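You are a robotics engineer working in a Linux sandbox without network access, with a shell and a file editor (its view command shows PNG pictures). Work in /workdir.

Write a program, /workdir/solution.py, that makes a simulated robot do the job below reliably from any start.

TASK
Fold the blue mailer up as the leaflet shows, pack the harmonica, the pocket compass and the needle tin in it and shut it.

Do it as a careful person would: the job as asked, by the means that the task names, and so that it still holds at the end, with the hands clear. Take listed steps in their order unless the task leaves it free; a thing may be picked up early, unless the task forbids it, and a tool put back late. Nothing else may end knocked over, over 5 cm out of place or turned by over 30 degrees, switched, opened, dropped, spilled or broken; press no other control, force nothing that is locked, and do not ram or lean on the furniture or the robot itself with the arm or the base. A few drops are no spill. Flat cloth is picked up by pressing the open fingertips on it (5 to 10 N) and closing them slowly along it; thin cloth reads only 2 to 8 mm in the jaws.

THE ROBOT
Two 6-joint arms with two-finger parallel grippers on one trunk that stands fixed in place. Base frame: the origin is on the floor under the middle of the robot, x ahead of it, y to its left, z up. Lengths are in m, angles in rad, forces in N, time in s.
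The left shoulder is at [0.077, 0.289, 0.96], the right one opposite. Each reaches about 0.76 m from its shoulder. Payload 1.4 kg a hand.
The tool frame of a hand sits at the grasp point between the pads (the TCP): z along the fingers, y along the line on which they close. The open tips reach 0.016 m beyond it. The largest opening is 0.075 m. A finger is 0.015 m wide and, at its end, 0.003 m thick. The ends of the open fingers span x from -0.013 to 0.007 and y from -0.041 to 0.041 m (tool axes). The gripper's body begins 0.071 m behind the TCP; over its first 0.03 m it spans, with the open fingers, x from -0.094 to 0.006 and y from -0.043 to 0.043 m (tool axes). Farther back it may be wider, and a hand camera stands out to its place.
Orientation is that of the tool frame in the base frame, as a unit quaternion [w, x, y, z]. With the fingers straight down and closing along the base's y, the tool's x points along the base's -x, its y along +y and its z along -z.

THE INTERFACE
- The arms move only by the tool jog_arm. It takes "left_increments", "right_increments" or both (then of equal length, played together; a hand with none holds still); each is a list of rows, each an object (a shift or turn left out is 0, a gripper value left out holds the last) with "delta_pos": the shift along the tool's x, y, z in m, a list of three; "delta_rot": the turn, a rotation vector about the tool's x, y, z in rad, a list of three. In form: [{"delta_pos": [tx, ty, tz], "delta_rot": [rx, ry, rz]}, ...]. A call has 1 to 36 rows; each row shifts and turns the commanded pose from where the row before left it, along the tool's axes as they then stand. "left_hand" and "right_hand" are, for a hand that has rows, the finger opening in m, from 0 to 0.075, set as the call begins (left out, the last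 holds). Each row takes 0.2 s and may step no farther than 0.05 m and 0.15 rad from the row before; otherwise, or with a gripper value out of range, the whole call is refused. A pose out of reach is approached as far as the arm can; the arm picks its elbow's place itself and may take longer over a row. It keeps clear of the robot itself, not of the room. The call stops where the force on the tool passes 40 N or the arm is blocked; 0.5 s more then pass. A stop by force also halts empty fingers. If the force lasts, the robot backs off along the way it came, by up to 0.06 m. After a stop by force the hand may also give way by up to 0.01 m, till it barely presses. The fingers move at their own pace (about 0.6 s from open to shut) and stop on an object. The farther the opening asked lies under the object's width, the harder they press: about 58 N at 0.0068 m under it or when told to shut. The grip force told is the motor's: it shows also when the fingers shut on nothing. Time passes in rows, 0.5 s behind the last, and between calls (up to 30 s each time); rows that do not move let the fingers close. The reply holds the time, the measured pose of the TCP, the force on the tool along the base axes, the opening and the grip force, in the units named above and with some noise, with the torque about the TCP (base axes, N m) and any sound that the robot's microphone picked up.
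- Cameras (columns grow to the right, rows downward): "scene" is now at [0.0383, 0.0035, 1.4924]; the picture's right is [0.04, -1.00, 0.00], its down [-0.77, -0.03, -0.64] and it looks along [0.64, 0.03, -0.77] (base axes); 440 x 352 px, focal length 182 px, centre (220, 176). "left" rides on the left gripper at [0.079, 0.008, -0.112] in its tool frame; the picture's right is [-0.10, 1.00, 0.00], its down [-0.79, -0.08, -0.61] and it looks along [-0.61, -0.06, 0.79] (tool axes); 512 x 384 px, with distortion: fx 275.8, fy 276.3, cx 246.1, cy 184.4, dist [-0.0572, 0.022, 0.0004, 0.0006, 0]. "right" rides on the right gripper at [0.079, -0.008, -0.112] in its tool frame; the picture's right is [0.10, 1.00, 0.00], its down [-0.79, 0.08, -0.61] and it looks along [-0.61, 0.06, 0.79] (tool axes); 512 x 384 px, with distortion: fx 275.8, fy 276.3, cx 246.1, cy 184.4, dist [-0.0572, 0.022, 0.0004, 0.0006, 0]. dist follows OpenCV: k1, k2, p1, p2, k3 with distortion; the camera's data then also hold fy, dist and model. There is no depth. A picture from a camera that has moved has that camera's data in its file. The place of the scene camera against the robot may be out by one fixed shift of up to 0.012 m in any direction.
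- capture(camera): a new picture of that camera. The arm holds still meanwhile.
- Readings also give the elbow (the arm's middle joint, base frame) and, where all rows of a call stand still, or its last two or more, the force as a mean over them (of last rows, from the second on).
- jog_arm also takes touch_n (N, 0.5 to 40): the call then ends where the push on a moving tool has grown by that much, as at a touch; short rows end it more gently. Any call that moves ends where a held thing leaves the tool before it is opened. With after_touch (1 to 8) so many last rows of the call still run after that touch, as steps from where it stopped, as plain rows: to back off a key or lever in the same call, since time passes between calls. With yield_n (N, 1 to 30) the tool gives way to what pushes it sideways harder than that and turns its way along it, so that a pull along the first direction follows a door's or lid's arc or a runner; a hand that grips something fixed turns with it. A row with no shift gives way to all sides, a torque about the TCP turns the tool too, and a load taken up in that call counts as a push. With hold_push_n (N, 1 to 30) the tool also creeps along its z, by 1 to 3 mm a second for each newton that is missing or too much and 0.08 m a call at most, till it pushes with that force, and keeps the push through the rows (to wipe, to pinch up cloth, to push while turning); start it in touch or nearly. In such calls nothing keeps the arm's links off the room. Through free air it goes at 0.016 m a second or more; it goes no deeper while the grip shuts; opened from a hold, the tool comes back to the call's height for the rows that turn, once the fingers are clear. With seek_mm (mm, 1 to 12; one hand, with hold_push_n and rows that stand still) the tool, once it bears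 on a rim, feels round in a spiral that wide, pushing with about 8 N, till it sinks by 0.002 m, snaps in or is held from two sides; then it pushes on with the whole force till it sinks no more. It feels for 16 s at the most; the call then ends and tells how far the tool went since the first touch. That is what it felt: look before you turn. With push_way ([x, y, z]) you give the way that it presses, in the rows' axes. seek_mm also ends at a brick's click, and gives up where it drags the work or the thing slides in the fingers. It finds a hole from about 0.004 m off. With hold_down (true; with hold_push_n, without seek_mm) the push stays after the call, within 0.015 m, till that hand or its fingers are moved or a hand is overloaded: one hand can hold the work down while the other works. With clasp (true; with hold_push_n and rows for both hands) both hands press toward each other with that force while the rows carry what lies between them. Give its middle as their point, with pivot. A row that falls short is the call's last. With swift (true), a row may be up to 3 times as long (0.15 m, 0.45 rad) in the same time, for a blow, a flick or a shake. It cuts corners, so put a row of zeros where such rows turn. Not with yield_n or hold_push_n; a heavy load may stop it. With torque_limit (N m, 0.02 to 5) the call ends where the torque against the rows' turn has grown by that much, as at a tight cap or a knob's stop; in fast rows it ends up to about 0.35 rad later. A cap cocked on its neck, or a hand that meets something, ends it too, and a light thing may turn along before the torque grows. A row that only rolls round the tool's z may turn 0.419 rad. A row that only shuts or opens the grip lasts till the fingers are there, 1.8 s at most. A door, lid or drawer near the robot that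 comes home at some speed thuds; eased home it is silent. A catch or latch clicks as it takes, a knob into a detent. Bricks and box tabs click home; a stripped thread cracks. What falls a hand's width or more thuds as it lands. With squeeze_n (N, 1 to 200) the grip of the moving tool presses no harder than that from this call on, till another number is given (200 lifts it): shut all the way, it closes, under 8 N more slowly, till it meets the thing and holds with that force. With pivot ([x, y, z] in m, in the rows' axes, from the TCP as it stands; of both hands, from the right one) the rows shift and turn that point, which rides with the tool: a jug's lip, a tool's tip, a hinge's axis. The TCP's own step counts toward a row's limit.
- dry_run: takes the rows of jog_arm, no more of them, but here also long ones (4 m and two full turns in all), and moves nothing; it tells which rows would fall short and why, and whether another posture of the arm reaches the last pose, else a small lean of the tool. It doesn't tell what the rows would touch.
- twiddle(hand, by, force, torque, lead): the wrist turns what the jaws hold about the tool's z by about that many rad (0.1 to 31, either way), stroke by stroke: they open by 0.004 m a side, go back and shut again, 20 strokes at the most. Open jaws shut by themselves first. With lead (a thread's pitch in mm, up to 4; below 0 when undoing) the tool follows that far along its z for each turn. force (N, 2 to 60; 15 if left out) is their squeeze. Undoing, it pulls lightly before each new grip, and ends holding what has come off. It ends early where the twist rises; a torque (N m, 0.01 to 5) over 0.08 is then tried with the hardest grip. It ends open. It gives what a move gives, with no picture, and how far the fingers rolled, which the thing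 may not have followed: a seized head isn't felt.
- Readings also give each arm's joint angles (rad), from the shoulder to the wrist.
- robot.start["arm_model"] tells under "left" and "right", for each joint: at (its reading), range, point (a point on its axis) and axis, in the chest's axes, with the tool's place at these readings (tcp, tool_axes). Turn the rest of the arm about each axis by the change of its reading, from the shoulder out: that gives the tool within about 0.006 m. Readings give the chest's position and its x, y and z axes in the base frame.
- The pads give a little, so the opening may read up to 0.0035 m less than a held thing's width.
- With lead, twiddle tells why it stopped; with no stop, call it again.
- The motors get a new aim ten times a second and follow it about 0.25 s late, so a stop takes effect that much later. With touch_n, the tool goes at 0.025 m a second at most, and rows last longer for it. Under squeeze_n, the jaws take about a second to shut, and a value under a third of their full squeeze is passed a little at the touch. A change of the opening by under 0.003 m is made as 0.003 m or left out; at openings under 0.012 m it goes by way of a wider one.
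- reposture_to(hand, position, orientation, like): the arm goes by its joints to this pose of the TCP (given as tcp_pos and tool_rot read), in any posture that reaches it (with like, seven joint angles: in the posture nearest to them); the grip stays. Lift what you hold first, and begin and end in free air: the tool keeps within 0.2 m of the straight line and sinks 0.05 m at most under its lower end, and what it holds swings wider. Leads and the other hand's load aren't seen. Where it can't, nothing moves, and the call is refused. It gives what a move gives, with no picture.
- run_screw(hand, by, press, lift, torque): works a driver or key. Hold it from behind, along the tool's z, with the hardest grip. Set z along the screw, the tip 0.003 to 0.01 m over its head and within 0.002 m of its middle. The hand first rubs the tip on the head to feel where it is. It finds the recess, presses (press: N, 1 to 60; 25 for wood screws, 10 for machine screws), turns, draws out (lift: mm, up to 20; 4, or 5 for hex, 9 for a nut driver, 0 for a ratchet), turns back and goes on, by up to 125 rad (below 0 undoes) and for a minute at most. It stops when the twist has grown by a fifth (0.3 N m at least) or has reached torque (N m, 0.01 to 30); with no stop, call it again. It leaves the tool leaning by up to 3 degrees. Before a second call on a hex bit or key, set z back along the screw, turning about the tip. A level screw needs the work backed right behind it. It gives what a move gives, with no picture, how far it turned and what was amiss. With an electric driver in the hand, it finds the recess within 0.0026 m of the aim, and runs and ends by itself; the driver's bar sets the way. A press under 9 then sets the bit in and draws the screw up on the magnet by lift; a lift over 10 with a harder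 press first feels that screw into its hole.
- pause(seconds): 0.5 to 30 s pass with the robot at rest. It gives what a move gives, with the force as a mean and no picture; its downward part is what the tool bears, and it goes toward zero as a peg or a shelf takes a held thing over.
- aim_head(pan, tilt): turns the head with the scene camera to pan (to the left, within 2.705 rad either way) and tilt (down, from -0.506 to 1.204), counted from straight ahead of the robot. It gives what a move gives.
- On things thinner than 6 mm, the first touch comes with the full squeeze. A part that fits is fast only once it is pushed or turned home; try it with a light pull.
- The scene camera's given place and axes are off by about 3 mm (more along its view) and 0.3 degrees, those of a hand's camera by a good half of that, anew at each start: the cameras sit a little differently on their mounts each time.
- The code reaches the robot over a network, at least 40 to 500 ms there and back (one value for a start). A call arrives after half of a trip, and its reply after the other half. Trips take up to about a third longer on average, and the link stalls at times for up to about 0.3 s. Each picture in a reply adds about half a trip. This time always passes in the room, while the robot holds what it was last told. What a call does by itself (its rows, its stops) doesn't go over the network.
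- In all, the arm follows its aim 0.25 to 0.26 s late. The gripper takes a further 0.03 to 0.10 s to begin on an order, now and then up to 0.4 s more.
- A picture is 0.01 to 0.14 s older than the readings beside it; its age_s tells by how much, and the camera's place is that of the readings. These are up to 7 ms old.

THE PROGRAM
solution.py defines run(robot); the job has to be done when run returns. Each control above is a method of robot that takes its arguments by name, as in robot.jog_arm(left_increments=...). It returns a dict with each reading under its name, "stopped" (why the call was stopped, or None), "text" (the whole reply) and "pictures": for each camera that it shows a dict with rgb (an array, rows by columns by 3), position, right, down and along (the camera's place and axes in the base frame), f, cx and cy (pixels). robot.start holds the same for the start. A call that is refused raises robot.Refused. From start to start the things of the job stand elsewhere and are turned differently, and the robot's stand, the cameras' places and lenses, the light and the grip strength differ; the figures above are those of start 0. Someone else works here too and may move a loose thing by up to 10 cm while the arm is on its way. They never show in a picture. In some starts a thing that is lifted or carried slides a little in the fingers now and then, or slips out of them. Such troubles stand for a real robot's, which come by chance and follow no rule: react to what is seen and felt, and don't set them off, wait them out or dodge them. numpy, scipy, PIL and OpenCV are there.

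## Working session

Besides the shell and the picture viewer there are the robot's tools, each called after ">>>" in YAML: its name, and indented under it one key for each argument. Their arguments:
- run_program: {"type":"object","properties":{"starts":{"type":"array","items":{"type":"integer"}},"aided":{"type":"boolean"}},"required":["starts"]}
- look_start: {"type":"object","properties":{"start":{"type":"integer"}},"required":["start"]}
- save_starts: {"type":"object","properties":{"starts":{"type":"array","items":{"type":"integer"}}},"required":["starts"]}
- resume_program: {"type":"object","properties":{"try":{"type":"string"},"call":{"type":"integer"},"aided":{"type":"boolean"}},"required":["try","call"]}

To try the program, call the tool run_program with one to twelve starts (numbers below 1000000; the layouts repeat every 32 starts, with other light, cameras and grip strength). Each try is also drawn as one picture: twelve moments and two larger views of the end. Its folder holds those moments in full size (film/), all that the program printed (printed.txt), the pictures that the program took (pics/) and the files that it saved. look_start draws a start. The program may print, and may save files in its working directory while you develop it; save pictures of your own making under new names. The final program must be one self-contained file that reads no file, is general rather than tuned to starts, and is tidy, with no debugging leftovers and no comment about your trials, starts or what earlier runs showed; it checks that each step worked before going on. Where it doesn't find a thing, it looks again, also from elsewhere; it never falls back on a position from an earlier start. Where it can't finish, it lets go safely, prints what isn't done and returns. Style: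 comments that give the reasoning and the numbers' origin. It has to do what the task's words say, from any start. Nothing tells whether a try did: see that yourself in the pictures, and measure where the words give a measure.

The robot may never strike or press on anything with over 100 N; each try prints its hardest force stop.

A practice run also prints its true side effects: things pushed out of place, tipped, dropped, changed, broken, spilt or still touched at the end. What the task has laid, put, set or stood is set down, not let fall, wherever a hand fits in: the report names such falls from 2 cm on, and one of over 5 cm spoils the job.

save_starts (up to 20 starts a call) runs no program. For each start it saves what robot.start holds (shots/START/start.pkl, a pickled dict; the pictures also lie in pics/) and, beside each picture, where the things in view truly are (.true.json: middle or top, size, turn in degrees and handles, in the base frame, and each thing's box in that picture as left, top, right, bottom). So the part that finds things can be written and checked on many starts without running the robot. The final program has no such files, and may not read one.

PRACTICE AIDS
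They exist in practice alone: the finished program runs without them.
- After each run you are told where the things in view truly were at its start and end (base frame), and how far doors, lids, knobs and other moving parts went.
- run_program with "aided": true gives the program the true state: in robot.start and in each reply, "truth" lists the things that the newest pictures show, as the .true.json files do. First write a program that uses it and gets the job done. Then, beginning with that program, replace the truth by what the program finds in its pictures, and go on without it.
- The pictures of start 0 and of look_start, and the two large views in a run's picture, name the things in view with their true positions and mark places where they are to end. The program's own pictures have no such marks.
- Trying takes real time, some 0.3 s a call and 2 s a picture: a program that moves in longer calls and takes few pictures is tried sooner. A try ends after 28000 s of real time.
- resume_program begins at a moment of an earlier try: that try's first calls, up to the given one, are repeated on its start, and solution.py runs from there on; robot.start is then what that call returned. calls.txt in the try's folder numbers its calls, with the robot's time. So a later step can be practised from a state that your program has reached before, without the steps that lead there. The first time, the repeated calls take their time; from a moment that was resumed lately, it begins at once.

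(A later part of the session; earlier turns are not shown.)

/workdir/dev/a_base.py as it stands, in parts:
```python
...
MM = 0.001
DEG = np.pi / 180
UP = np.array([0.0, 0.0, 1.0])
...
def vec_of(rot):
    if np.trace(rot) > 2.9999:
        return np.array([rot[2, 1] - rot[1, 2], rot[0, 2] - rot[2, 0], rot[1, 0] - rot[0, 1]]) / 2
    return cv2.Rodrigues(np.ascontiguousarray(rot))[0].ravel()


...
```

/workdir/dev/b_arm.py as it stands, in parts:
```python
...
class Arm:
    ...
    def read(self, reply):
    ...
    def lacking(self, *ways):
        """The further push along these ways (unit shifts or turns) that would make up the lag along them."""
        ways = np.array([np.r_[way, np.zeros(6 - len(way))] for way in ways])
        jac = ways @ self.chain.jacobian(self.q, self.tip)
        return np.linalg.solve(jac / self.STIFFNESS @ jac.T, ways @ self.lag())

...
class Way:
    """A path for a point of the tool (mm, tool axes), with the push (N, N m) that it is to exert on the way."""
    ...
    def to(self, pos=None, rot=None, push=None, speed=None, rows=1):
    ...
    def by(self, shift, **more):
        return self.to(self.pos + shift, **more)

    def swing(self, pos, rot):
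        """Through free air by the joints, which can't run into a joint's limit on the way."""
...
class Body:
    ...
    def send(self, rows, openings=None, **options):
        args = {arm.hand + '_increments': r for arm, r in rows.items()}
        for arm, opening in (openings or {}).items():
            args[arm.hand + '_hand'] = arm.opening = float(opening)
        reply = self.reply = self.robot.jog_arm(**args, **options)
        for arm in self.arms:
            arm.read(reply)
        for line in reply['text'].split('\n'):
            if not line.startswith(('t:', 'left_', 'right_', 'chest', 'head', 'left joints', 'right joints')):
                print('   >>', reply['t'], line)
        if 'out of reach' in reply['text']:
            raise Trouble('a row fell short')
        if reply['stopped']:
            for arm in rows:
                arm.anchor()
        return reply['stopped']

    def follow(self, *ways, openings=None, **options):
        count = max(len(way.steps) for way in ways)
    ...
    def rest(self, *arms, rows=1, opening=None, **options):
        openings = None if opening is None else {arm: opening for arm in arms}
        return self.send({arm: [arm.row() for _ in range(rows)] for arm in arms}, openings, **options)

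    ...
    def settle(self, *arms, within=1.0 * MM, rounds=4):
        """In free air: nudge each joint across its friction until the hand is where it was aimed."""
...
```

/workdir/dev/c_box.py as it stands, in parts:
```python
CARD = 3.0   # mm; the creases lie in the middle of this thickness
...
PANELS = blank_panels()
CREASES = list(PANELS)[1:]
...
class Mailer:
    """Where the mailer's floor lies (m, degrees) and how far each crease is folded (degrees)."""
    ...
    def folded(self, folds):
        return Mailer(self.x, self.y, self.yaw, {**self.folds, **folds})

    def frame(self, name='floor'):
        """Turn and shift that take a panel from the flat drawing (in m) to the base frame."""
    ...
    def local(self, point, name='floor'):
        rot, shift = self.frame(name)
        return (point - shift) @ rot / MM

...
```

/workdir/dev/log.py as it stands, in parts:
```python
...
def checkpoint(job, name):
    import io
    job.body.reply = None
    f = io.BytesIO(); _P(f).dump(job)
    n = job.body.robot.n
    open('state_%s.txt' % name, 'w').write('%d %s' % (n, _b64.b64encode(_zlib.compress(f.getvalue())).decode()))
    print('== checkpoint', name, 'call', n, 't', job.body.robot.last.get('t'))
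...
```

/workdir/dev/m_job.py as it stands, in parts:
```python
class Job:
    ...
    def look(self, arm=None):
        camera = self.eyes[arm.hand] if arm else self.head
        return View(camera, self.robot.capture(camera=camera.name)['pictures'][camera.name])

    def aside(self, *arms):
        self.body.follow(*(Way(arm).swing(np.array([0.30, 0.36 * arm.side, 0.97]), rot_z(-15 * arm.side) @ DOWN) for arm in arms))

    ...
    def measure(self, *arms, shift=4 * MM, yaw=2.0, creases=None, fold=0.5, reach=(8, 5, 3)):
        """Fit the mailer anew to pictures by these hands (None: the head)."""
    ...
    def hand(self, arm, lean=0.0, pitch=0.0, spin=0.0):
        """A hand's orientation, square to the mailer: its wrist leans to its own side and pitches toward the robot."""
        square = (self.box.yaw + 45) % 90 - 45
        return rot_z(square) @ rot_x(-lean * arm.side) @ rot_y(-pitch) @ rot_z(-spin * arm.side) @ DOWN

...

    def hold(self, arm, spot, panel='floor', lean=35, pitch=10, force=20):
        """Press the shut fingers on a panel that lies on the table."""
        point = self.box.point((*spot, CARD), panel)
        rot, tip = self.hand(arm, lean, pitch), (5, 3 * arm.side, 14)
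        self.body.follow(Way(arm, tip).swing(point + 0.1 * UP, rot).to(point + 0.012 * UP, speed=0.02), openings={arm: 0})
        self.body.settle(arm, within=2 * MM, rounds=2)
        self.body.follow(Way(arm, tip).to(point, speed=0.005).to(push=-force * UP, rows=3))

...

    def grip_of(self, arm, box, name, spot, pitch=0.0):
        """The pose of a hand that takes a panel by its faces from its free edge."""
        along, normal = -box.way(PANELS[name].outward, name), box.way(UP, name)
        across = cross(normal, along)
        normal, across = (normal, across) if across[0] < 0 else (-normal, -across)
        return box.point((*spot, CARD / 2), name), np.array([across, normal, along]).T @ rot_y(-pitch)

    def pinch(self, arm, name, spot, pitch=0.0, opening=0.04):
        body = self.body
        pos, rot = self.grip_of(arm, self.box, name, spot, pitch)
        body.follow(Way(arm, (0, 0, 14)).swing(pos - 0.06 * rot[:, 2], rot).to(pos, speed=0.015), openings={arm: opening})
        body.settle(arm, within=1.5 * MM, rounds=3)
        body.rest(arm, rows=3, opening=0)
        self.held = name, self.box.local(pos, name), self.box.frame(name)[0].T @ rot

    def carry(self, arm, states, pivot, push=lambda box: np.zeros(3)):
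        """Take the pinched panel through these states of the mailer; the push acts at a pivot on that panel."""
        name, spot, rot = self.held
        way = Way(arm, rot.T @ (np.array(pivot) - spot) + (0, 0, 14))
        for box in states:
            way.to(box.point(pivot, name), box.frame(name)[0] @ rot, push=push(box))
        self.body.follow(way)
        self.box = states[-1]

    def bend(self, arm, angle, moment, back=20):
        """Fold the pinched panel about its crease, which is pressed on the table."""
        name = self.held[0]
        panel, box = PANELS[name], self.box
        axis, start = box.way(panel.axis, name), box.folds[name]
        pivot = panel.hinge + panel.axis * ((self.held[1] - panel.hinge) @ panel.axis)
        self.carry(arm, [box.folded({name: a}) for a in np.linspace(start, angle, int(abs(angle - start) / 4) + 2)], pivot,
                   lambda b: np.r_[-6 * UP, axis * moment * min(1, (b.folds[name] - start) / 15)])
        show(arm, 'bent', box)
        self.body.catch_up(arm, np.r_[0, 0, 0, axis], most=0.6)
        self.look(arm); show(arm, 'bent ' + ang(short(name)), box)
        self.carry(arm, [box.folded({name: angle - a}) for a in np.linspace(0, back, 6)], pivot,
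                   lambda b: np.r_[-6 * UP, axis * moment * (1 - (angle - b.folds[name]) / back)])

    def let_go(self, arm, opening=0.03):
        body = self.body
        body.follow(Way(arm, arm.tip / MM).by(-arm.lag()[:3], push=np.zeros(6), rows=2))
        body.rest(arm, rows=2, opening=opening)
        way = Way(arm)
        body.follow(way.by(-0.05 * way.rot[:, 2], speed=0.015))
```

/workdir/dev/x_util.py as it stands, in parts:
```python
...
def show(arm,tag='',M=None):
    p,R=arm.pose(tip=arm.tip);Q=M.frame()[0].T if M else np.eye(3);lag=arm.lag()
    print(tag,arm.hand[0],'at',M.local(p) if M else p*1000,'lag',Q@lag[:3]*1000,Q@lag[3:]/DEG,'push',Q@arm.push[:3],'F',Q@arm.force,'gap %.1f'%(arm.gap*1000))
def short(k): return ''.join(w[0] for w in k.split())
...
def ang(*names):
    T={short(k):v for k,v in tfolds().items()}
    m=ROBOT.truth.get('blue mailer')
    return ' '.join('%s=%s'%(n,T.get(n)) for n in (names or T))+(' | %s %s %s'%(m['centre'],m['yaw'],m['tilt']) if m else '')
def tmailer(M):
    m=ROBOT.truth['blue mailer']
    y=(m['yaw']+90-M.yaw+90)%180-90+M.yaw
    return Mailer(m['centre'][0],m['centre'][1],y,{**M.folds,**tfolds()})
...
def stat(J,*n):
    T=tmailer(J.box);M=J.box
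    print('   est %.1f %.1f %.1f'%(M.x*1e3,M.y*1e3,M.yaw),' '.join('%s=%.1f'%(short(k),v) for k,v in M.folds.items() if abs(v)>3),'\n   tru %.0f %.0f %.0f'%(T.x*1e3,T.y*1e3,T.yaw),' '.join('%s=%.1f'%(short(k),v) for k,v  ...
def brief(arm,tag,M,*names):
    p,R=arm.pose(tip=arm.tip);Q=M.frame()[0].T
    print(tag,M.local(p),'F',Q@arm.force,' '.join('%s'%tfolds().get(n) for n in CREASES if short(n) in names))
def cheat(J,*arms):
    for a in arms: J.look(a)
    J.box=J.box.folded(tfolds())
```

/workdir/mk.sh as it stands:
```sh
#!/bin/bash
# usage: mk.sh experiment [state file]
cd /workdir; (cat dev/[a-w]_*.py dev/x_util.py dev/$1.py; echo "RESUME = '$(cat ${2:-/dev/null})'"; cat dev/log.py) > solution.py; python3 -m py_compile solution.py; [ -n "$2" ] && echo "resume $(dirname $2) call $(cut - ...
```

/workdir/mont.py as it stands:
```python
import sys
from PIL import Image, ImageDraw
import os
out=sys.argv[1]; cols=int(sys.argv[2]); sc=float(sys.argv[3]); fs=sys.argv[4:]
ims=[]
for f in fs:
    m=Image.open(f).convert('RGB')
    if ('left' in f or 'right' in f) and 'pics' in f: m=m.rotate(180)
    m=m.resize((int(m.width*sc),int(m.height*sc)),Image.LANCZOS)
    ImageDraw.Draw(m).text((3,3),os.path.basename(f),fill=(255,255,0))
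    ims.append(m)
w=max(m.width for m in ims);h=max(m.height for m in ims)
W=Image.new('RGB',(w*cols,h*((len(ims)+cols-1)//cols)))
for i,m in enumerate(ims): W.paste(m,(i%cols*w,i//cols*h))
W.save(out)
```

>>> resume_program:
  try: "runs/020_start24"
  call: 73
  aided: true

```text
start 24: the program ran to its end; ended at 181 s after 47 calls; force stops 0; side effects: none; picture: runs/024_start24/film.png
truly, at the start (base frame, m): blue mailer middle [0.516, 0.025, 0.741], turned 5.0 degrees; harmonica middle [0.409, -0.269, 0.748], turned -166.0 degrees; blue mailer inside top [0.515, 0.029, 0.743], turned 5.0 degrees; pocket compass middle [0.431, -0.373, 0.748], turned -74.0 degrees; needle tin middle [0.592, 0.411, 0.748], turned -175.0 degrees; blue mailer left front ear middle [0.416, -0.067, 0.741], turned to -0.0 degrees (shut 90.0, open 0.0); blue mailer left inner wall middle [0.328, 0.007, 0.741], turned to -0.0 degrees (shut 90.0, open 0.0); blue mailer left wall top middle [0.362, 0.01, 0.741], turned to -0.0 degrees (shut 90.0, open 0.0); blue mailer left outer wall middle [0.396, 0.013, 0.741], turned to -0.0 degrees (shut 90.0, open 0.0); blue mailer front wall middle [0.524, -0.058, 0.741], turned to 0.0 degrees (shut 90.0, open 0.0); blue mailer left back ear middle [0.401, 0.096, 0.741], turned to 0.0 degrees (shut 90.0, open 0.0); blue mailer left lid wing middle [0.401, 0.179, 0.741], turned to 0.0 degrees (shut 90.0, open 0.0); blue mailer back wall middle [0.508, 0.107, 0.741], turned to -0.0 degrees (shut 90.0, open 0.0); blue mailer lid middle [0.5, 0.188, 0.741], turned to -0.0 degrees (shut 90.0, open 0.0); blue mailer right front ear middle [0.63, -0.047, 0.741], turned to -0.0 degrees (shut 90.0, open 0.0); blue mailer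 tuck flap middle [0.493, 0.266, 0.741], turned to -0.0 degrees (shut 90.0, open 0.0)
truly, at the end (base frame, m): blue mailer middle [0.426, -0.06, 0.742], turned 4.0 degrees; harmonica middle [0.409, -0.269, 0.748], turned -166.0 degrees; blue mailer inside top [0.426, -0.056, 0.743], turned 4.0 degrees; pocket compass middle [0.431, -0.373, 0.748], turned -74.0 degrees; needle tin middle [0.592, 0.411, 0.748], turned -175.0 degrees; blue mailer tuck flap middle [0.408, 0.181, 0.742], turned to 0.8 degrees (shut 90.0, open 0.0); blue mailer lid middle [0.414, 0.104, 0.742], turned to -0.0 degrees (shut 90.0, open 0.0); blue mailer left lid wing middle [0.314, 0.096, 0.742], turned to 0.3 degrees (shut 90.0, open 0.0); blue mailer right lid wing middle [0.513, 0.111, 0.742], turned to 0.4 degrees (shut 90.0, open 0.0); blue mailer back wall middle [0.42, 0.023, 0.742], turned to -0.0 degrees (shut 90.0, open 0.0); blue mailer left back ear middle [0.313, 0.013, 0.742], turned to 0.3 degrees (shut 90.0, open 0.0); blue mailer right back ear middle [0.527, 0.029, 0.742], turned to 0.2 degrees (shut 90.0, open 0.0); blue mailer left front ear middle [0.325, -0.149, 0.749], turned to 0.0 degrees (shut 90.0, open 0.0); copper shield can middle [0.405, -0.57, 0.773], turned -90.0 degrees; blue mailer front wall middle [0.433, -0.142, 0.75], turned to 15.0 degrees (shut 90.0, open 0.0); blue mailer left outer wall middle [0.307, -0.07, 0.742], turned to 0.0 degrees (shut 90.0, open 0.0)
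truly, parts that move: blue mailer left front ear turns from 90 (shut) to 0 (open) degrees: -0 at the start, -0 to -0 on the way, 0 at the end; blue mailer left inner wall turns from 90 (shut) to 0 (open) degrees: -0 at the start, -0 to -0 on the way, -0 at the end; blue mailer left wall top turns from 90 (shut) to 0 (open) degrees: -0 at the start, -0.1 to -0 on the way, -0.1 at the end; blue mailer left outer wall turns from 90 (shut) to 0 (open) degrees: -0 at the start, -0 to 0.1 on the way, 0 at the end; blue mailer front wall turns from 90 (shut) to 0 (open) degrees: 0 at the start, -0.2 to 36.5 on the way, 15 at the end; blue mailer left back ear turns from 90 (shut) to 0 (open) degrees: 0 at the start, 0 to 0.3 on the way, 0.3 at the end; blue mailer left lid wing turns from 90 (shut) to 0 (open) degrees: 0 at the start, 0 to 0.3 on the way, 0.3 at the end; blue mailer back wall turns from 90 (shut) to 0 (open) degrees: -0 at the start, -0 to 0.1 on the way, -0 at the end
on edge [-109.4   27.6    1.9] F [-11.6   3.4   1.8] 
lift 18 [-108.1   27.5   14.2] F [-12.1   0.4  -2.3] 10.5
lift 38 [-104.1   27.3   26.6] F [-11.6   0.7   0.1] 23.5
lift 56 [-97.2  27.8  39.6] F [-11.5   0.9   2.8] 36.5
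   est 419.5 -29.5 93.9 fw=15.1 
   tru 420 -27 94 fw=15.1
   >> 149.7 stops so far: 1
   >> 149.7 stopped in row 6 (right hand): the arm was blocked; the commanded pose is now the measured one
   >> 151.8 stops so far: 1
   >> 152.8 stops so far: 1
   >> 153.9 stops so far: 1
   >> 156.0 stops so far: 1
   >> 157.0 stops so far: 1
   >> 158.2 stops so far: 1
   >> 159.3 stops so far: 1
   >> 162.1 stops so far: 1
on edge [244.1   2.4   1. ] F [6.8 1.4 5. ] 
   >> 164.6 stops so far: 1
lift 18 [207.   -4.2  25. ] F [ 0.8 -0.1 -0.6] 0.8
   >> 167.1 stops so far: 1
lift 38 [200.9  -1.9  33.8] F [-0.7  0.4 -1.3] 0.8
   >> 170.0 stops so far: 1
lift 65 [200.6   0.1  37.8] F [ 0.9 -0.4 -0.4] 0.8
   >> 173.9 stops so far: 1
   >> 176.3 stops so far: 1
   >> 180.6 stops so far: 1
   est 416.0 -22.9 93.4 fw=15.0 
   tru 426 -60 94 fw=15.0
== checkpoint lifted call 120 t None
Traceback (most recent call last):
  File "solution.py", line 1032, in run
    try: main(job)
         ~~~~^^^^^
  File "solution.py", line 986, in main
    J.pinch(L,'tuck flap',(250,0));show(L,'pinched')
    ~~~~~~~^^^^^^^^^^^^^^^^^^^^^^^
  File "solution.py", line 904, in pinch
    body.follow(Way(arm, (0, 0, 14)).swing(pos - 0.06 * rot[:, 2], rot).to(pos, speed=0.015), openings={arm: opening})
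                ~~~~~~~~~~~~~~~~~~~~~~~~~~^^^^^^^^^^^^^^^^^^^^^^^^^^^^^
  File "solution.py", line 275, in swing
    q = self.arm.posture(pos, rot, self.tip)
  File "solution.py", line 216, in posture
    raise Trouble('the %s hand cannot reach %s (%.0f mm)' % (self.hand, np.round(pos, 3), miss / MM))
<run_path>.Trouble: the left hand cannot reach [0.4 0.3 0.7] (235 mm)
```

```bash
cd /workdir && ls runs/024_start24/film; sed -n 18,30p runs/024_start24/calls.txt; python3 mont.py v/a.png 3 0.8 $(ls runs/024_start24/film/*png | sed -n '4,9p')
```

```text
00_100s.png
01_100s.png
02_105s.png
03_112s.png
04_118s.png
05_126s.png
06_135s.png
07_144s.png
08_152s.png
09_162s.png
10_174s.png
11_181s.png
18 20.0 s capture
19 23.7 s jog_arm
20 24.6 s jog_arm
21 24.9 s capture
22 27.0 s jog_arm
23 27.9 s jog_arm
24 29.1 s jog_arm
25 29.3 s capture
26 31.4 s jog_arm
27 32.3 s jog_arm
28 32.5 s capture
29 35.7 s jog_arm
30 36.6 s jog_arm
```

View /workdir/v/a.png

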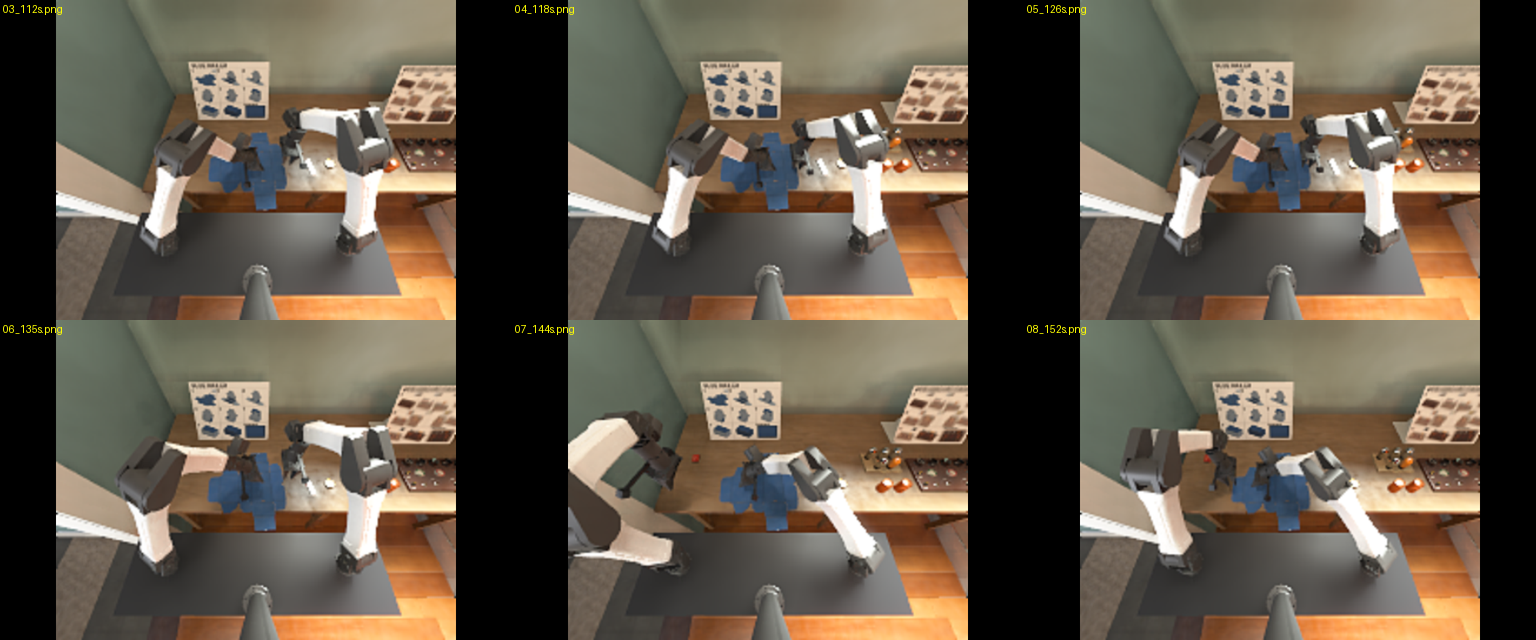

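```bash
cd /workdir && python3 - <<'E'
p='/workdir/dev/b_arm.py';s=open(p).read()
s=s.replace("'left joints', 'right joints')):","'left joints', 'right joints', 'stops so far')):")
s=s.replace('''        if 'out of reach' in''','''        for arm in rows:
            off = np.linalg.norm(arm.told[0] - arm.read_pos) / MM, np.linalg.norm(vec_of(arm.told[1].T @ arm.read_rot)) / DEG
            if off[0] > 70 or off[1] > 16:
                print('   .. %s ahead %.0f mm %.0f deg' % (arm.hand, *off), np.round((arm.q_told - arm.q) / DEG))
        if 'out of reach' in''')
open(p,'w').write(s)
p='/workdir/dev/m_job.py';s=open(p).read()
a=s.index("    def hold(");b=s.index("    def grip_of(")
s=s[:a]+'''    def hold(self, arm, spot, panel='floor', lean=35, pitch=10, force=22, brace=5):
        """Press the shut fingers on a panel that lies on the table, braced against the other hand's push."""
        point = self.box.point((*spot, CARD), panel)
        rot, tip = self.hand(arm, lean, pitch), (5, 3 * arm.side, 14)
        self.body.follow(Way(arm, tip).swing(point + 0.1 * UP, rot).to(point + 0.012 * UP, speed=0.02), openings={arm: 0})
        self.body.settle(arm, within=2 * MM, rounds=2)
        ahead = -arm.side * self.hand(arm)[:, 1]
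        self.body.follow(Way(arm, tip).to(point, speed=0.005).to(push=-force * UP + brace * ahead, rows=4))

    def unhold(self, arm):
        lag = arm.lag()[:3] * (1, 1, 0)
        self.body.follow(Way(arm, arm.tip / MM).by(-lag, push=np.zeros(3), rows=3).by(0.1 * UP, speed=0.02))

    def arc(self, arm, tip, stations, chunk=3, extra=0.0):
        """Follow stations (point, orientation, way of yielding, push), making up for the lag after every few."""
        for first in range(0, len(stations), chunk):
            way = Way(arm, tip)
            for point, rot, normal, push in stations[first:first + chunk]:
                way.to(point, rot, push=push + extra * normal)
            self.body.follow(way)
            lag = arm.lag()[:3]
            self.trace.append((lag @ normal / MM, extra))
            if np.linalg.norm(lag) > 0.022:
                return None
            extra += arm.lacking(normal)[0]
        return extra

    def lift(self, arm, name, spot, angle, moment, pitch=0.0, end_on=12.0, spring=21):
        """Raise a flat panel: a pad presses end-on against its cut edge and carries it up by friction."""
        body, panel = self.body, PANELS[name]
        gap, lean = 30, 8
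        tip = (1, gap / 2 * arm.side, 14)
        spot = np.array([*spot, 0.0])
        radius = (spot - panel.hinge) @ panel.outward * MM
        body.follow(Way(arm, tip).swing(self.box.point(spot + 10 * panel.outward + 70 * UP, name), self.hand(arm, lean, pitch)),
                    openings={arm: gap * MM})
        body.settle(arm, within=3 * MM, rounds=1)
        self.measure(arm, shift=8 * MM, yaw=3)
        box, rot = self.box, self.hand(arm, lean, pitch)
        outward = box.way(panel.outward, name)
        start = box.point(spot, name)
        body.follow(Way(arm, tip).to(start + 0.007 * (outward + UP), rot, speed=0.015))
        body.settle(arm, within=2 * MM, rounds=2)
        body.follow(Way(arm, tip).to(start + 0.005 * outward, push=-3 * UP, speed=0.004)
                    .to(start, push=-3 * UP - 5 * outward, rows=3).to(push=-3 * UP - end_on * outward, rows=3).to(push=-end_on * outward, rows=2))
        brief(arm, 'on edge', box)

        def station(fold, share):
            bent = box.folded({name: fold})
            along, normal = bent.way(panel.outward, name), bent.way(UP, name)
            return bent.point(spot, name), rot, normal, normal * share * moment / radius - end_on * along

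        self.trace = []
        extra = self.arc(arm, tip, [station(fold, min(1, fold / spring)) for fold in np.arange(2, angle + 1, 2)])
        self.look(arm)
        brief(arm, 'lifted', box, short(name)); print(np.array(self.trace).T)
        # Back down along the elastic part, so that the flap doesn't snap.
        if extra is not None:
            self.arc(arm, tip, [station(angle - spring * s, 1 - s) for s in np.linspace(0.2, 1, 5)], 5)
        self.box = box.folded({name: angle - spring})
        along = self.box.way(panel.outward, name)
        body.follow(Way(arm, tip).to(push=np.zeros(3), rows=3).by(0.025 * along, speed=0.01).by(0.03 * UP, speed=0.02))

'''+s[b:]
a=s.index("    def pinch(");b=s.index("    def carry(")
s=s[:a]+'''    def pinch(self, arm, name, spot, pitch=0.0, opening=0.03, least=34):
        """Take a panel by its faces. One that stands lower than the hand can lean is scooped up by the lower finger."""
        body, box = self.body, self.box
        raised = box.folded({name: max(box.folds[name], least)})
        pos, rot = self.grip_of(arm, raised, name, spot, pitch)
        back = box.way(PANELS[name].outward, name)
        body.follow(Way(arm, (0, 0, 14)).swing(pos + 0.045 * back + 0.04 * UP, rot).to(pos + 0.035 * back, speed=0.015), openings={arm: opening})
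        body.settle(arm, within=2 * MM, rounds=2)
        body.follow(Way(arm, (0, 0, 14)).to(pos, speed=0.008))
        body.settle(arm, within=1.5 * MM, rounds=2)
        self.look(arm)
        body.rest(arm, rows=3, opening=0)
        self.box = raised
        self.held = name, raised.local(pos, name), raised.frame(name)[0].T @ rot

'''+s[b:]
s=s.replace("back=20):","back=21):").replace("(b.folds[name] - start) / 15)","(b.folds[name] - start + 10) / 21)")
open(p,'w').write(s)
E
cat > dev/e3.py <<'E'
def main(J):
    L,R=J.arms
    J.hold(L,(-5,25))
    J.lift(R,'front wall',(-114.3,25),44,0.24)
    cheat(J,R);stat(J)
    J.unhold(L);J.aside(L,R)
    J.hold(R,(165,0),'lid')
    J.lift(L,'tuck flap',(271.2,0),44,0.2)
    J.unhold(R);J.aside(R);cheat(J,L);stat(J)
    checkpoint(J,'lifted')
    J.pinch(L,'tuck flap',(253,0));show(L,'pinched');J.look(L)
    J.bend(L,120,0.2);J.let_go(L);cheat(J,L);stat(J)
    for k in range(2): J.robot.pause(seconds=15);cheat(J,L);print(ang('tf','fw'))
E
./mk.sh e3 runs/020_start24/state_placed.txt
```

```text
resume runs/020_start24 call 73
```

>>> resume_program:
  try: "runs/020_start24"
  call: 73
  aided: true

```text
start 24: the program ran to its end; ended at 240 s after 73 calls; force stops 0; side effects: none; picture: runs/025_start24/film.png
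truly, at the start (base frame, m): blue mailer middle [0.516, 0.025, 0.741], turned 5.0 degrees; harmonica middle [0.409, -0.269, 0.748], turned -166.0 degrees; blue mailer inside top [0.515, 0.029, 0.743], turned 5.0 degrees; pocket compass middle [0.431, -0.373, 0.748], turned -74.0 degrees; needle tin middle [0.592, 0.411, 0.748], turned -175.0 degrees; blue mailer left front ear middle [0.416, -0.067, 0.741], turned to -0.0 degrees (shut 90.0, open 0.0); blue mailer left inner wall middle [0.328, 0.007, 0.741], turned to -0.0 degrees (shut 90.0, open 0.0); blue mailer left wall top middle [0.362, 0.01, 0.741], turned to -0.0 degrees (shut 90.0, open 0.0); blue mailer left outer wall middle [0.396, 0.013, 0.741], turned to -0.0 degrees (shut 90.0, open 0.0); blue mailer front wall middle [0.524, -0.058, 0.741], turned to 0.0 degrees (shut 90.0, open 0.0); blue mailer left back ear middle [0.401, 0.096, 0.741], turned to 0.0 degrees (shut 90.0, open 0.0); blue mailer left lid wing middle [0.401, 0.179, 0.741], turned to 0.0 degrees (shut 90.0, open 0.0); blue mailer back wall middle [0.508, 0.107, 0.741], turned to -0.0 degrees (shut 90.0, open 0.0); blue mailer lid middle [0.5, 0.188, 0.741], turned to -0.0 degrees (shut 90.0, open 0.0); blue mailer right front ear middle [0.63, -0.047, 0.741], turned to -0.0 degrees (shut 90.0, open 0.0); blue mailer tuck flap middle [0.493, 0.266, 0.741], turned to -0.0 degrees (shut 90.0, open 0.0)
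truly, at the end (base frame, m): blue mailer middle [0.42, -0.049, 0.742], turned 4.0 degrees; harmonica middle [0.409, -0.269, 0.748], turned -166.0 degrees; blue mailer inside top [0.42, -0.045, 0.743], turned 4.0 degrees; pocket compass middle [0.431, -0.373, 0.748], turned -74.0 degrees; needle tin middle [0.592, 0.411, 0.748], turned -175.0 degrees; blue mailer tuck flap middle [0.406, 0.176, 0.768], turned to 63.8 degrees (shut 90.0, open 0.0); blue mailer lid middle [0.41, 0.115, 0.742], turned to 0.6 degrees (shut 90.0, open 0.0); blue mailer right lid wing middle [0.51, 0.121, 0.742], turned to 0.3 degrees (shut 90.0, open 0.0); blue mailer left lid wing middle [0.31, 0.109, 0.742], turned to 0.2 degrees (shut 90.0, open 0.0); blue mailer back wall middle [0.415, 0.034, 0.741], turned to 0.0 degrees (shut 90.0, open 0.0); blue mailer right back ear middle [0.522, 0.039, 0.742], turned to 0.3 degrees (shut 90.0, open 0.0); blue mailer left back ear middle [0.308, 0.025, 0.742], turned to 0.2 degrees (shut 90.0, open 0.0); blue mailer right outer wall middle [0.54, -0.042, 0.742], turned to -0.0 degrees (shut 90.0, open 0.0); blue mailer left outer wall middle [0.3, -0.057, 0.742], turned to 0.0 degrees (shut 90.0, open 0.0); blue mailer right wall top middle [0.575, -0.04, 0.742], turned to 0.1 degrees (shut 90.0, open 0.0); blue mailer left wall top middle [0.265, -0.059, 0.742], turned to -0.0 degrees (shut 90.0, open 0.0)
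truly, parts that move: blue mailer left front ear turns from 90 (shut) to 0 (open) degrees: -0 at the start, -0 to -0 on the way, 0 at the end; blue mailer left inner wall turns from 90 (shut) to 0 (open) degrees: -0 at the start, -0 to -0 on the way, -0 at the end; blue mailer left wall top turns from 90 (shut) to 0 (open) degrees: -0 at the start, -0 to -0 on the way, -0 at the end; blue mailer left outer wall turns from 90 (shut) to 0 (open) degrees: -0 at the start, -0.3 to 0.2 on the way, 0 at the end; blue mailer front wall turns from 90 (shut) to 0 (open) degrees: 0 at the start, -0.2 to 24.8 on the way, 7.1 at the end; blue mailer left back ear turns from 90 (shut) to 0 (open) degrees: 0 at the start, 0 to 0.2 on the way, 0.2 at the end; blue mailer left lid wing turns from 90 (shut) to 0 (open) degrees: 0 at the start, 0 to 0.2 on the way, 0.2 at the end; blue mailer back wall turns from 90 (shut) to 0 (open) degrees: -0 at the start, -0.1 to 0.7 on the way, 0 at the end
   .. left ahead 113 mm 18 deg [ 2.  7.  3.  7.  8. -2.]
on edge [-110.2   29.9    2.1] F [-11.2   2.1   3.8] 
   .. right ahead 71 mm 14 deg [  3.  -3.  -2.  -5. -10.   3.]
   .. right ahead 74 mm 14 deg [  3.  -3.  -2.  -5. -11.   3.]
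   .. right ahead 77 mm 15 deg [  3.  -3.  -2.  -6. -11.   3.]
   .. right ahead 77 mm 15 deg [  3.  -3.  -2.  -6. -11.   3.]
   .. right ahead 76 mm 14 deg [  4.  -2.  -3.  -5. -11.   3.]
lifted [-40.2  21.6  45.4] F [ 1.4 -0.3  0.2] 7.1
[[  3.    1.2   0.2  -0.2   0.9 -43.7]
 [  0.    1.2   1.7   1.8   1.7   2. ]]
   est 419.6 -29.6 93.9 fw=7.1 
   tru 420 -28 94 fw=7.1
   .. right ahead 142 mm 21 deg [ 1.  9.  4.  7.  7. -2.]
on edge [265.9  -1.5   0.7] F [10.9  1.7  2.4] 
lifted [253.   -1.9  38.7] F [ 8.6 -0.2  2.1] 41.2
[[-2.4  0.4  0.9 -0.2  0.3 -1.  -2.7 -1.8]
 [ 0.  -1.2 -1.1 -0.7 -0.7 -0.6 -0.9 -1.6]]
   est 419.1 -26.2 93.8 fw=7.1 tf=19.0 
   tru 420 -28 94 fw=7.1 tf=19.0
== checkpoint lifted call 123 t None
pinched l at [403.3 218.  766.4] lag [-0.6  1.6 -3.4] [ 0.9 -0.7 -0.7] push [0. 0. 0.] F [-1.6 -0.2  1.9] gap 2.0
bent l at [204.1  -1.1   3.4] lag [10.   1.2 -2.2] [ 0.3 -1.8  0.5] push [ 0.  0. -6.] F [-0.6  0.1  7.8] gap 2.0
bent tf=118.0 | [0.418, -0.035, 0.742] 3.0 0 l at [204.7  -0.6   3.9] lag [ 9.4  0.6 -2.7] [ 0.3 -1.5  0.4] push [ 0.  0. -6.] F [-1.   1.2  8.6] gap 2.0
   est 419.1 -26.2 93.8 fw=7.1 tf=63.8 
   tru 420 -49 94 fw=7.1 tf=63.8
tf=63.8 fw=7.1 | [0.42, -0.049, 0.742] 4.0 0
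tf=63.8 fw=7.1 | [0.42, -0.049, 0.742] 4.0 0
```

```bash
cd /workdir && cat > dev/e4.py <<'E'
def main(J):
    L,R=J.arms;B=J.body;name='tuck flap';panel=PANELS[name]
    for angle,wait in((70,0),(70,20),(95,0),(120,0),(120,20),(140,0)):
        J.pinch(L,name,(253,0))
        box=J.box;axis,start=box.way(panel.axis,name),box.folds[name]
        J.carry(L,[box.folded({name:a}) for a in np.linspace(start,angle,int(abs(angle-start)/4)+2)],panel.hinge,lambda b:np.r_[-6*UP,axis*0.2*min(1,(b.folds[name]-start+10)/21)])
        if wait: J.robot.pause(seconds=wait)
        J.look(L);a=ang('tf','l');tq=np.array(B.reply['left_wrist_torque'])@axis
        B.follow(Way(L,L.tip/MM).by(-L.lag()[:3],push=np.zeros(6),rows=2),openings={L:0.075})
        B.rest(L,rows=3);J.look(L);b=ang('tf')
        w=Way(L);B.follow(w.by(0.05*UP,speed=0.015))
        J.look(L);J.box=tmailer(J.box);print(angle,wait,a,tq,'->',b,ang('tf'))
E
./mk.sh e4 runs/025_start24/state_lifted.txt
```

```text
resume runs/025_start24 call 123
```

>>> resume_program:
  try: "runs/025_start24"
  call: 123
  aided: true

```text
start 24: the program ran to its end; ended at 320 s after 76 calls; force stops 0; side effects: order box flap is still touched; picture: runs/026_start24/film.png
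truly, at the start (base frame, m): blue mailer middle [0.516, 0.025, 0.741], turned 5.0 degrees; harmonica middle [0.409, -0.269, 0.748], turned -166.0 degrees; blue mailer inside top [0.515, 0.029, 0.743], turned 5.0 degrees; pocket compass middle [0.431, -0.373, 0.748], turned -74.0 degrees; needle tin middle [0.592, 0.411, 0.748], turned -175.0 degrees; blue mailer left front ear middle [0.416, -0.067, 0.741], turned to -0.0 degrees (shut 90.0, open 0.0); blue mailer left inner wall middle [0.328, 0.007, 0.741], turned to -0.0 degrees (shut 90.0, open 0.0); blue mailer left wall top middle [0.362, 0.01, 0.741], turned to -0.0 degrees (shut 90.0, open 0.0); blue mailer left outer wall middle [0.396, 0.013, 0.741], turned to -0.0 degrees (shut 90.0, open 0.0); blue mailer front wall middle [0.524, -0.058, 0.741], turned to 0.0 degrees (shut 90.0, open 0.0); blue mailer left back ear middle [0.401, 0.096, 0.741], turned to 0.0 degrees (shut 90.0, open 0.0); blue mailer left lid wing middle [0.401, 0.179, 0.741], turned to 0.0 degrees (shut 90.0, open 0.0); blue mailer back wall middle [0.508, 0.107, 0.741], turned to -0.0 degrees (shut 90.0, open 0.0); blue mailer lid middle [0.5, 0.188, 0.741], turned to -0.0 degrees (shut 90.0, open 0.0); blue mailer right front ear middle [0.63, -0.047, 0.741], turned to -0.0 degrees (shut 90.0, open 0.0); blue mailer tuck flap middle [0.493, 0.266, 0.741], turned to -0.0 degrees (shut 90.0, open 0.0)
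truly, at the end (base frame, m): blue mailer middle [0.429, -0.106, 0.742], turned 4.0 degrees; harmonica middle [0.409, -0.269, 0.748], turned -166.0 degrees; blue mailer inside top [0.429, -0.102, 0.743], turned 4.0 degrees; pocket compass middle [0.431, -0.373, 0.748], turned -74.0 degrees; needle tin middle [0.592, 0.411, 0.748], turned -175.0 degrees; blue mailer tuck flap middle [0.411, 0.116, 0.768], turned to 72.3 degrees (shut 90.0, open 0.0); blue mailer lid middle [0.416, 0.058, 0.742], turned to 0.0 degrees (shut 90.0, open 0.0); blue mailer right lid wing middle [0.516, 0.066, 0.742], turned to 0.4 degrees (shut 90.0, open 0.0); blue mailer left lid wing middle [0.316, 0.05, 0.742], turned to 0.2 degrees (shut 90.0, open 0.0); blue mailer back wall middle [0.422, -0.023, 0.742], turned to -0.0 degrees (shut 90.0, open 0.0); blue mailer right back ear middle [0.53, -0.016, 0.742], turned to 0.3 degrees (shut 90.0, open 0.0); blue mailer left back ear middle [0.315, -0.033, 0.742], turned to 0.2 degrees (shut 90.0, open 0.0); blue mailer right outer wall middle [0.549, -0.097, 0.742], turned to 0.0 degrees (shut 90.0, open 0.0); blue mailer left outer wall middle [0.309, -0.115, 0.742], turned to 0.0 degrees (shut 90.0, open 0.0); blue mailer right wall top middle [0.583, -0.094, 0.742], turned to 0.0 degrees (shut 90.0, open 0.0); blue mailer left wall top middle [0.275, -0.118, 0.742], turned to -0.0 degrees (shut 90.0, open 0.0)
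truly, parts that move: blue mailer left front ear turns from 90 (shut) to 0 (open) degrees: -0 at the start, -0 to -0 on the way, 0 at the end; blue mailer left inner wall turns from 90 (shut) to 0 (open) degrees: -0 at the start, -0 to -0 on the way, -0 at the end; blue mailer left wall top turns from 90 (shut) to 0 (open) degrees: -0 at the start, -0 to -0 on the way, -0 at the end; blue mailer left outer wall turns from 90 (shut) to 0 (open) degrees: -0 at the start, -0.1 to 0.2 on the way, 0 at the end; blue mailer front wall turns from 90 (shut) to 0 (open) degrees: 0 at the start, -0.2 to 24.8 on the way, 7.1 at the end; blue mailer left back ear turns from 90 (shut) to 0 (open) degrees: 0 at the start, 0 to 0.2 on the way, 0.2 at the end; blue mailer left lid wing turns from 90 (shut) to 0 (open) degrees: 0 at the start, 0 to 0.2 on the way, 0.2 at the end; blue mailer back wall turns from 90 (shut) to 0 (open) degrees: -0 at the start, -0.1 to 0.1 on the way, -0 at the end
70 0 tf=68.2 l=-0.0 | [0.42, -0.035, 0.742] 4.0 0 -0.29006169622340816 -> tf=32.2 | [0.421, -0.046, 0.742] 4.0 0 tf=32.2 | [0.421, -0.046, 0.742] 4.0 0
70 20 tf=71.4 l=0.1 | [0.422, -0.043, 0.741] 4.0 0 -0.21318600842019003 -> tf=40.6 | [0.423, -0.051, 0.742] 4.0 0 tf=40.6 | [0.423, -0.051, 0.742] 4.0 0
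95 0 tf=96.3 l=-0.0 | [0.423, -0.05, 0.742] 4.0 0 -0.0942442493286316 -> tf=47.6 | [0.424, -0.069, 0.742] 4.0 0 tf=47.6 | [0.424, -0.069, 0.742] 4.0 0
120 0 tf=120.1 l=-0.0 | [0.424, -0.069, 0.742] 4.0 0 0.02622936364216777 -> tf=60.7 | [0.427, -0.091, 0.742] 4.0 0 tf=60.7 | [0.426, -0.091, 0.742] 4.0 0
Traceback (most recent call last):
  File "solution.py", line 1055, in run
    try: main(job)
         ~~~~^^^^^
  File "solution.py", line 1010, in main
    w=Way(L);B.follow(w.by(0.05*UP,speed=0.015))
                      ~~~~^^^^^^^^^^^^^^^^^^^^^
  File "solution.py", line 271, in by
    return self.to(self.pos + shift, **more)
           ~~~~~~~^^^^^^^^^^^^^^^^^^^^^^^^^^
  File "solution.py", line 265, in to
    self.q = self.arm.posture(self.pos + s * (pos - self.pos), self.rot @ rot_of(s * spin), self.tip, self.q)
             ~~~~~~~~~~~~~~~~^^^^^^^^^^^^^^^^^^^^^^^^^^^^^^^^^^^^^^^^^^^^^^^^^^^^^^^^^^^^^^^^^^^^^^^^^^^^^^^^
  File "solution.py", line 216, in posture
    raise Trouble('the %s hand cannot reach %s (%.0f mm)' % (self.hand, np.round(pos, 3), miss / MM))
<run_path>.Trouble: the left hand cannot reach [0.4 0.1 0.8] (9 mm)
```

```bash
cd /workdir && cat > dev/e4.py <<'E'
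def main(J):
    L,R=J.arms;B=J.body;name='tuck flap';panel=PANELS[name]
    A=L
    for angle,wait in((90,0),(90,0),(90,10),(90,30),(90,60),(90,120),(90,240),(120,0),(150,0),(150,30)):
        if angle==120: J.aside(L);A=R
        J.pinch(A,name,(253,0))
        box=J.box;axis,start=box.way(panel.axis,name),box.folds[name]
        y=-0.04 if A is L else -0.18
        if A is R and box.y>-0.15:
            J.carry(A,[Mailer(box.x,yy,box.yaw,box.folds) for yy in np.linspace(box.y,y,10)],panel.hinge);box=J.box
        sts=[Mailer(box.x,box.y+(y-box.y)*s,box.yaw,{**box.folds,name:start+(angle-start)*s}) for s in np.linspace(0,1,int(abs(angle-start)/5)+2)]
        J.carry(A,sts,panel.hinge,lambda b:np.r_[-8*UP,axis*0.3*(b.folds[name]-start)/40])
        J.look(A);a0=ang('tf').split('|')[0];lag=A.lag()[3:]@axis/DEG;m0=A.push[3:]@axis+A.lacking(np.r_[0,0,0,axis])[0]
        for k in range(int(np.ceil(wait/30))): J.robot.pause(seconds=min(30,wait))
        B.rest(A);J.look(A);a=ang('tf').split('|')[0]
        J.carry(A,[J.box.folded({name:angle-s*0.7*(angle-start)}) for s in np.linspace(0,1,6)],panel.hinge,lambda b:np.r_[-8*UP,0,0,0])
        B.follow(Way(A,A.tip/MM).by(-A.lag()[:3],push=np.zeros(6),rows=2),openings={A:0.05})
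        B.rest(A,rows=2)
        w=Way(A);B.follow(w.by(-0.04*w.rot[:,2],speed=0.015))
        J.look(A);J.box=tmailer(J.box);print(angle,wait,a0,a,'M %.2f'%m0,'->',ang('tf'))
E
sed -i 's/off\[0\] > 70 or off\[1\] > 16/off[0] > 150 or off[1] > 22/' dev/b_arm.py
./mk.sh e4 runs/025_start24/state_lifted.txt
```

```text
resume runs/025_start24 call 123
```

>>> resume_program:
  try: "runs/025_start24"
  call: 123
  aided: true

```text
start 24: the program ran to its end; ended at 804 s after 141 calls; force stops 1, the hardest at 40 N; side effects: none; picture: runs/027_start24/film.png
truly, at the start (base frame, m): blue mailer middle [0.516, 0.025, 0.741], turned 5.0 degrees; harmonica middle [0.409, -0.269, 0.748], turned -166.0 degrees; blue mailer inside top [0.515, 0.029, 0.743], turned 5.0 degrees; pocket compass middle [0.431, -0.373, 0.748], turned -74.0 degrees; needle tin middle [0.592, 0.411, 0.748], turned -175.0 degrees; blue mailer left front ear middle [0.416, -0.067, 0.741], turned to -0.0 degrees (shut 90.0, open 0.0); blue mailer left inner wall middle [0.328, 0.007, 0.741], turned to -0.0 degrees (shut 90.0, open 0.0); blue mailer left wall top middle [0.362, 0.01, 0.741], turned to -0.0 degrees (shut 90.0, open 0.0); blue mailer left outer wall middle [0.396, 0.013, 0.741], turned to -0.0 degrees (shut 90.0, open 0.0); blue mailer front wall middle [0.524, -0.058, 0.741], turned to 0.0 degrees (shut 90.0, open 0.0); blue mailer left back ear middle [0.401, 0.096, 0.741], turned to 0.0 degrees (shut 90.0, open 0.0); blue mailer left lid wing middle [0.401, 0.179, 0.741], turned to 0.0 degrees (shut 90.0, open 0.0); blue mailer back wall middle [0.508, 0.107, 0.741], turned to -0.0 degrees (shut 90.0, open 0.0); blue mailer lid middle [0.5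, 0.188, 0.741], turned to -0.0 degrees (shut 90.0, open 0.0); blue mailer right front ear middle [0.63, -0.047, 0.741], turned to -0.0 degrees (shut 90.0, open 0.0); blue mailer tuck flap middle [0.493, 0.266, 0.741], turned to -0.0 degrees (shut 90.0, open 0.0)
truly, at the end (base frame, m): blue mailer middle [0.426, -0.034, 0.742], turned 5.0 degrees; harmonica middle [0.409, -0.269, 0.748], turned -166.0 degrees; blue mailer inside top [0.425, -0.031, 0.743], turned 5.0 degrees; pocket compass middle [0.431, -0.373, 0.748], turned -74.0 degrees; needle tin middle [0.592, 0.411, 0.748], turned -175.0 degrees; blue mailer tuck flap middle [0.404, 0.195, 0.764], turned to 53.4 degrees (shut 90.0, open 0.0); copper shield can middle [0.405, -0.57, 0.773], turned -90.0 degrees; blue mailer left front ear middle [0.326, -0.125, 0.745], turned to -0.0 degrees (shut 90.0, open 0.0); blue mailer left lid wing middle [0.311, 0.12, 0.742], turned to 0.3 degrees (shut 90.0, open 0.0); blue mailer lid middle [0.411, 0.129, 0.742], turned to -0.1 degrees (shut 90.0, open 0.0); blue mailer front wall middle [0.434, -0.117, 0.745], turned to 7.4 degrees (shut 90.0, open 0.0); silvered amplifier tube middle [0.527, -0.582, 0.79], turned -90.0 degrees; copper shield can middle [0.405, -0.66, 0.773], turned -90.0 degrees; blue mailer right lid wing middle [0.51, 0.138, 0.742], turned to 0.4 degrees (shut 90.0, open 0.0); blue mailer left wall top middle [0.272, -0.049, 0.742], turned to -0.1 degrees (shut 90.0, open 0.0); blue mailer left outer wall middle [0.306, -0.046, 0.742], turned to 0.0 degrees (shut 90.0, open 0.0)
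truly, parts that move: blue mailer left front ear turns from 90 (shut) to 0 (open) degrees: -0 at the start, -0 to -0 on the way, -0 at the end; blue mailer left inner wall turns from 90 (shut) to 0 (open) degrees: -0 at the start, -0 to -0 on the way, -0 at the end; blue mailer left wall top turns from 90 (shut) to 0 (open) degrees: -0 at the start, -0.1 to -0 on the way, -0.1 at the end; blue mailer left outer wall turns from 90 (shut) to 0 (open) degrees: -0 at the start, -0.1 to 0.2 on the way, 0 at the end; blue mailer front wall turns from 90 (shut) to 0 (open) degrees: 0 at the start, 0 to 7.4 on the way, 7.4 at the end; blue mailer left back ear turns from 90 (shut) to 0 (open) degrees: 0 at the start, 0 to 0.2 on the way, 0.1 at the end; blue mailer left lid wing turns from 90 (shut) to 0 (open) degrees: 0 at the start, 0 to 0.3 on the way, 0.3 at the end; blue mailer back wall turns from 90 (shut) to 0 (open) degrees: -0 at the start, -0.1 to -0 on the way, -0 at the end
   >> 203.0 stopped in row 2 (left hand): the force on the tool passed its limit at 40 N (the readings are from after the stop); the commanded pose is now the measured one
90 0 tf=90.8  tf=90.9  M 0.19 -> tf=48.2 | [0.422, -0.035, 0.742] 4.0 0
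90 0 tf=90.7  tf=90.8  M 0.10 -> tf=50.9 | [0.421, -0.035, 0.742] 4.0 0
90 10 tf=91.2  tf=91.3  M 0.00 -> tf=53.0 | [0.422, -0.035, 0.742] 4.0 0
90 30 tf=90.6  tf=91.5  M 0.10 -> tf=53.2 | [0.423, -0.035, 0.742] 4.0 0
90 60 tf=90.5  tf=91.3  M 0.12 -> tf=53.2 | [0.423, -0.035, 0.742] 5.0 0
90 120 tf=90.9  tf=91.9  M 0.04 -> tf=53.4 | [0.425, -0.034, 0.742] 5.0 0
90 240 tf=90.3  tf=91.6  M 0.12 -> tf=53.4 | [0.426, -0.034, 0.742] 5.0 0
Traceback (most recent call last):
  File "solution.py", line 1063, in run
    try: main(job)
         ~~~~^^^^^
  File "solution.py", line 1005, in main
    J.pinch(A,name,(253,0))
    ~~~~~~~^^^^^^^^^^^^^^^^
  File "solution.py", line 924, in pinch
    body.follow(Way(arm, (0, 0, 14)).swing(pos + 0.045 * back + 0.04 * UP, rot).to(pos + 0.035 * back, speed=0.015), openings={arm: opening})
                ~~~~~~~~~~~~~~~~~~~~~~~~~~^^^^^^^^^^^^^^^^^^^^^^^^^^^^^^^^^^^^^
  File "solution.py", line 275, in swing
    q = self.arm.posture(pos, rot, self.tip)
  File "solution.py", line 216, in posture
    raise Trouble('the %s hand cannot reach %s (%.0f mm)' % (self.hand, np.round(pos, 3), miss / MM))
<run_path>.Trouble: the right hand cannot reach [0.4 0.2 0.8] (181 mm)
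```

```bash
cd /workdir && cat > dev/e4.py <<'E'
def guide(J,arm,states,ways,chunk=3,names=('bw','l','tf')):
    name,spot,rot=J.held
    for i in range(0,len(states),chunk):
        way=Way(arm,(0,0,14))
        for b in states[i:i+chunk]: way.to(b.point(spot,name),b.frame(name)[0]@rot)
        J.body.follow(way)
        for k in range(2):
            W=np.array([np.r_[w,np.zeros(6-len(w))] for w in ways])
            arm.push=arm.push+0.8*arm.lacking(*ways)@W
            if np.linalg.norm(arm.push[:3])>16: print('too hard');return
            J.body.rest(arm,rows=2)
        J.look(arm);Q=b.frame()[0].T
        print([int(b.folds[n]) for n in CREASES if short(n) in names],ang(*names).split('|')[0],'push',Q@arm.push[:3],'%.2f'%(Q@arm.push[3:])[1],'lag',Q@arm.lag()[:3]*1e3)
    J.box=states[-1]
def main(J):
    L,R=J.arms;B=J.body;name='tuck flap';panel=PANELS[name]
    J.hold(R,(-20,0),force=18,brace=0)
    J.pinch(L,name,(253,0),opening=0.024,least=36)
    box=J.box;ways=[box.way((1,0,0)),UP,np.r_[0,0,0,box.way((0,1,0))]]
    def path(*keys,n=6):
        out=[]
        for a,b in zip(keys,keys[1:]):
            for s in np.arange(1,n+1)/n:
                v=np.array(a)*(1-s)+np.array(b)*s;out.append(box.folded({'back wall':v[0],'lid':v[1],name:v[2]}))
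        return out
    guide(J,L,path((0,0,36),(30,0,30),(60,-30,30),(100,-70,30),(130,-90,30),(150,-100,30)),ways)
    J.robot.pause(seconds=10);J.look(None)
    guide(J,L,path((150,-100,30),(90,-55,25)),ways)
    J.let_go(L);J.look(None);cheat(J,L);stat(J)
E
./mk.sh e4 runs/025_start24/state_lifted.txt
```

```text
resume runs/025_start24 call 123
```

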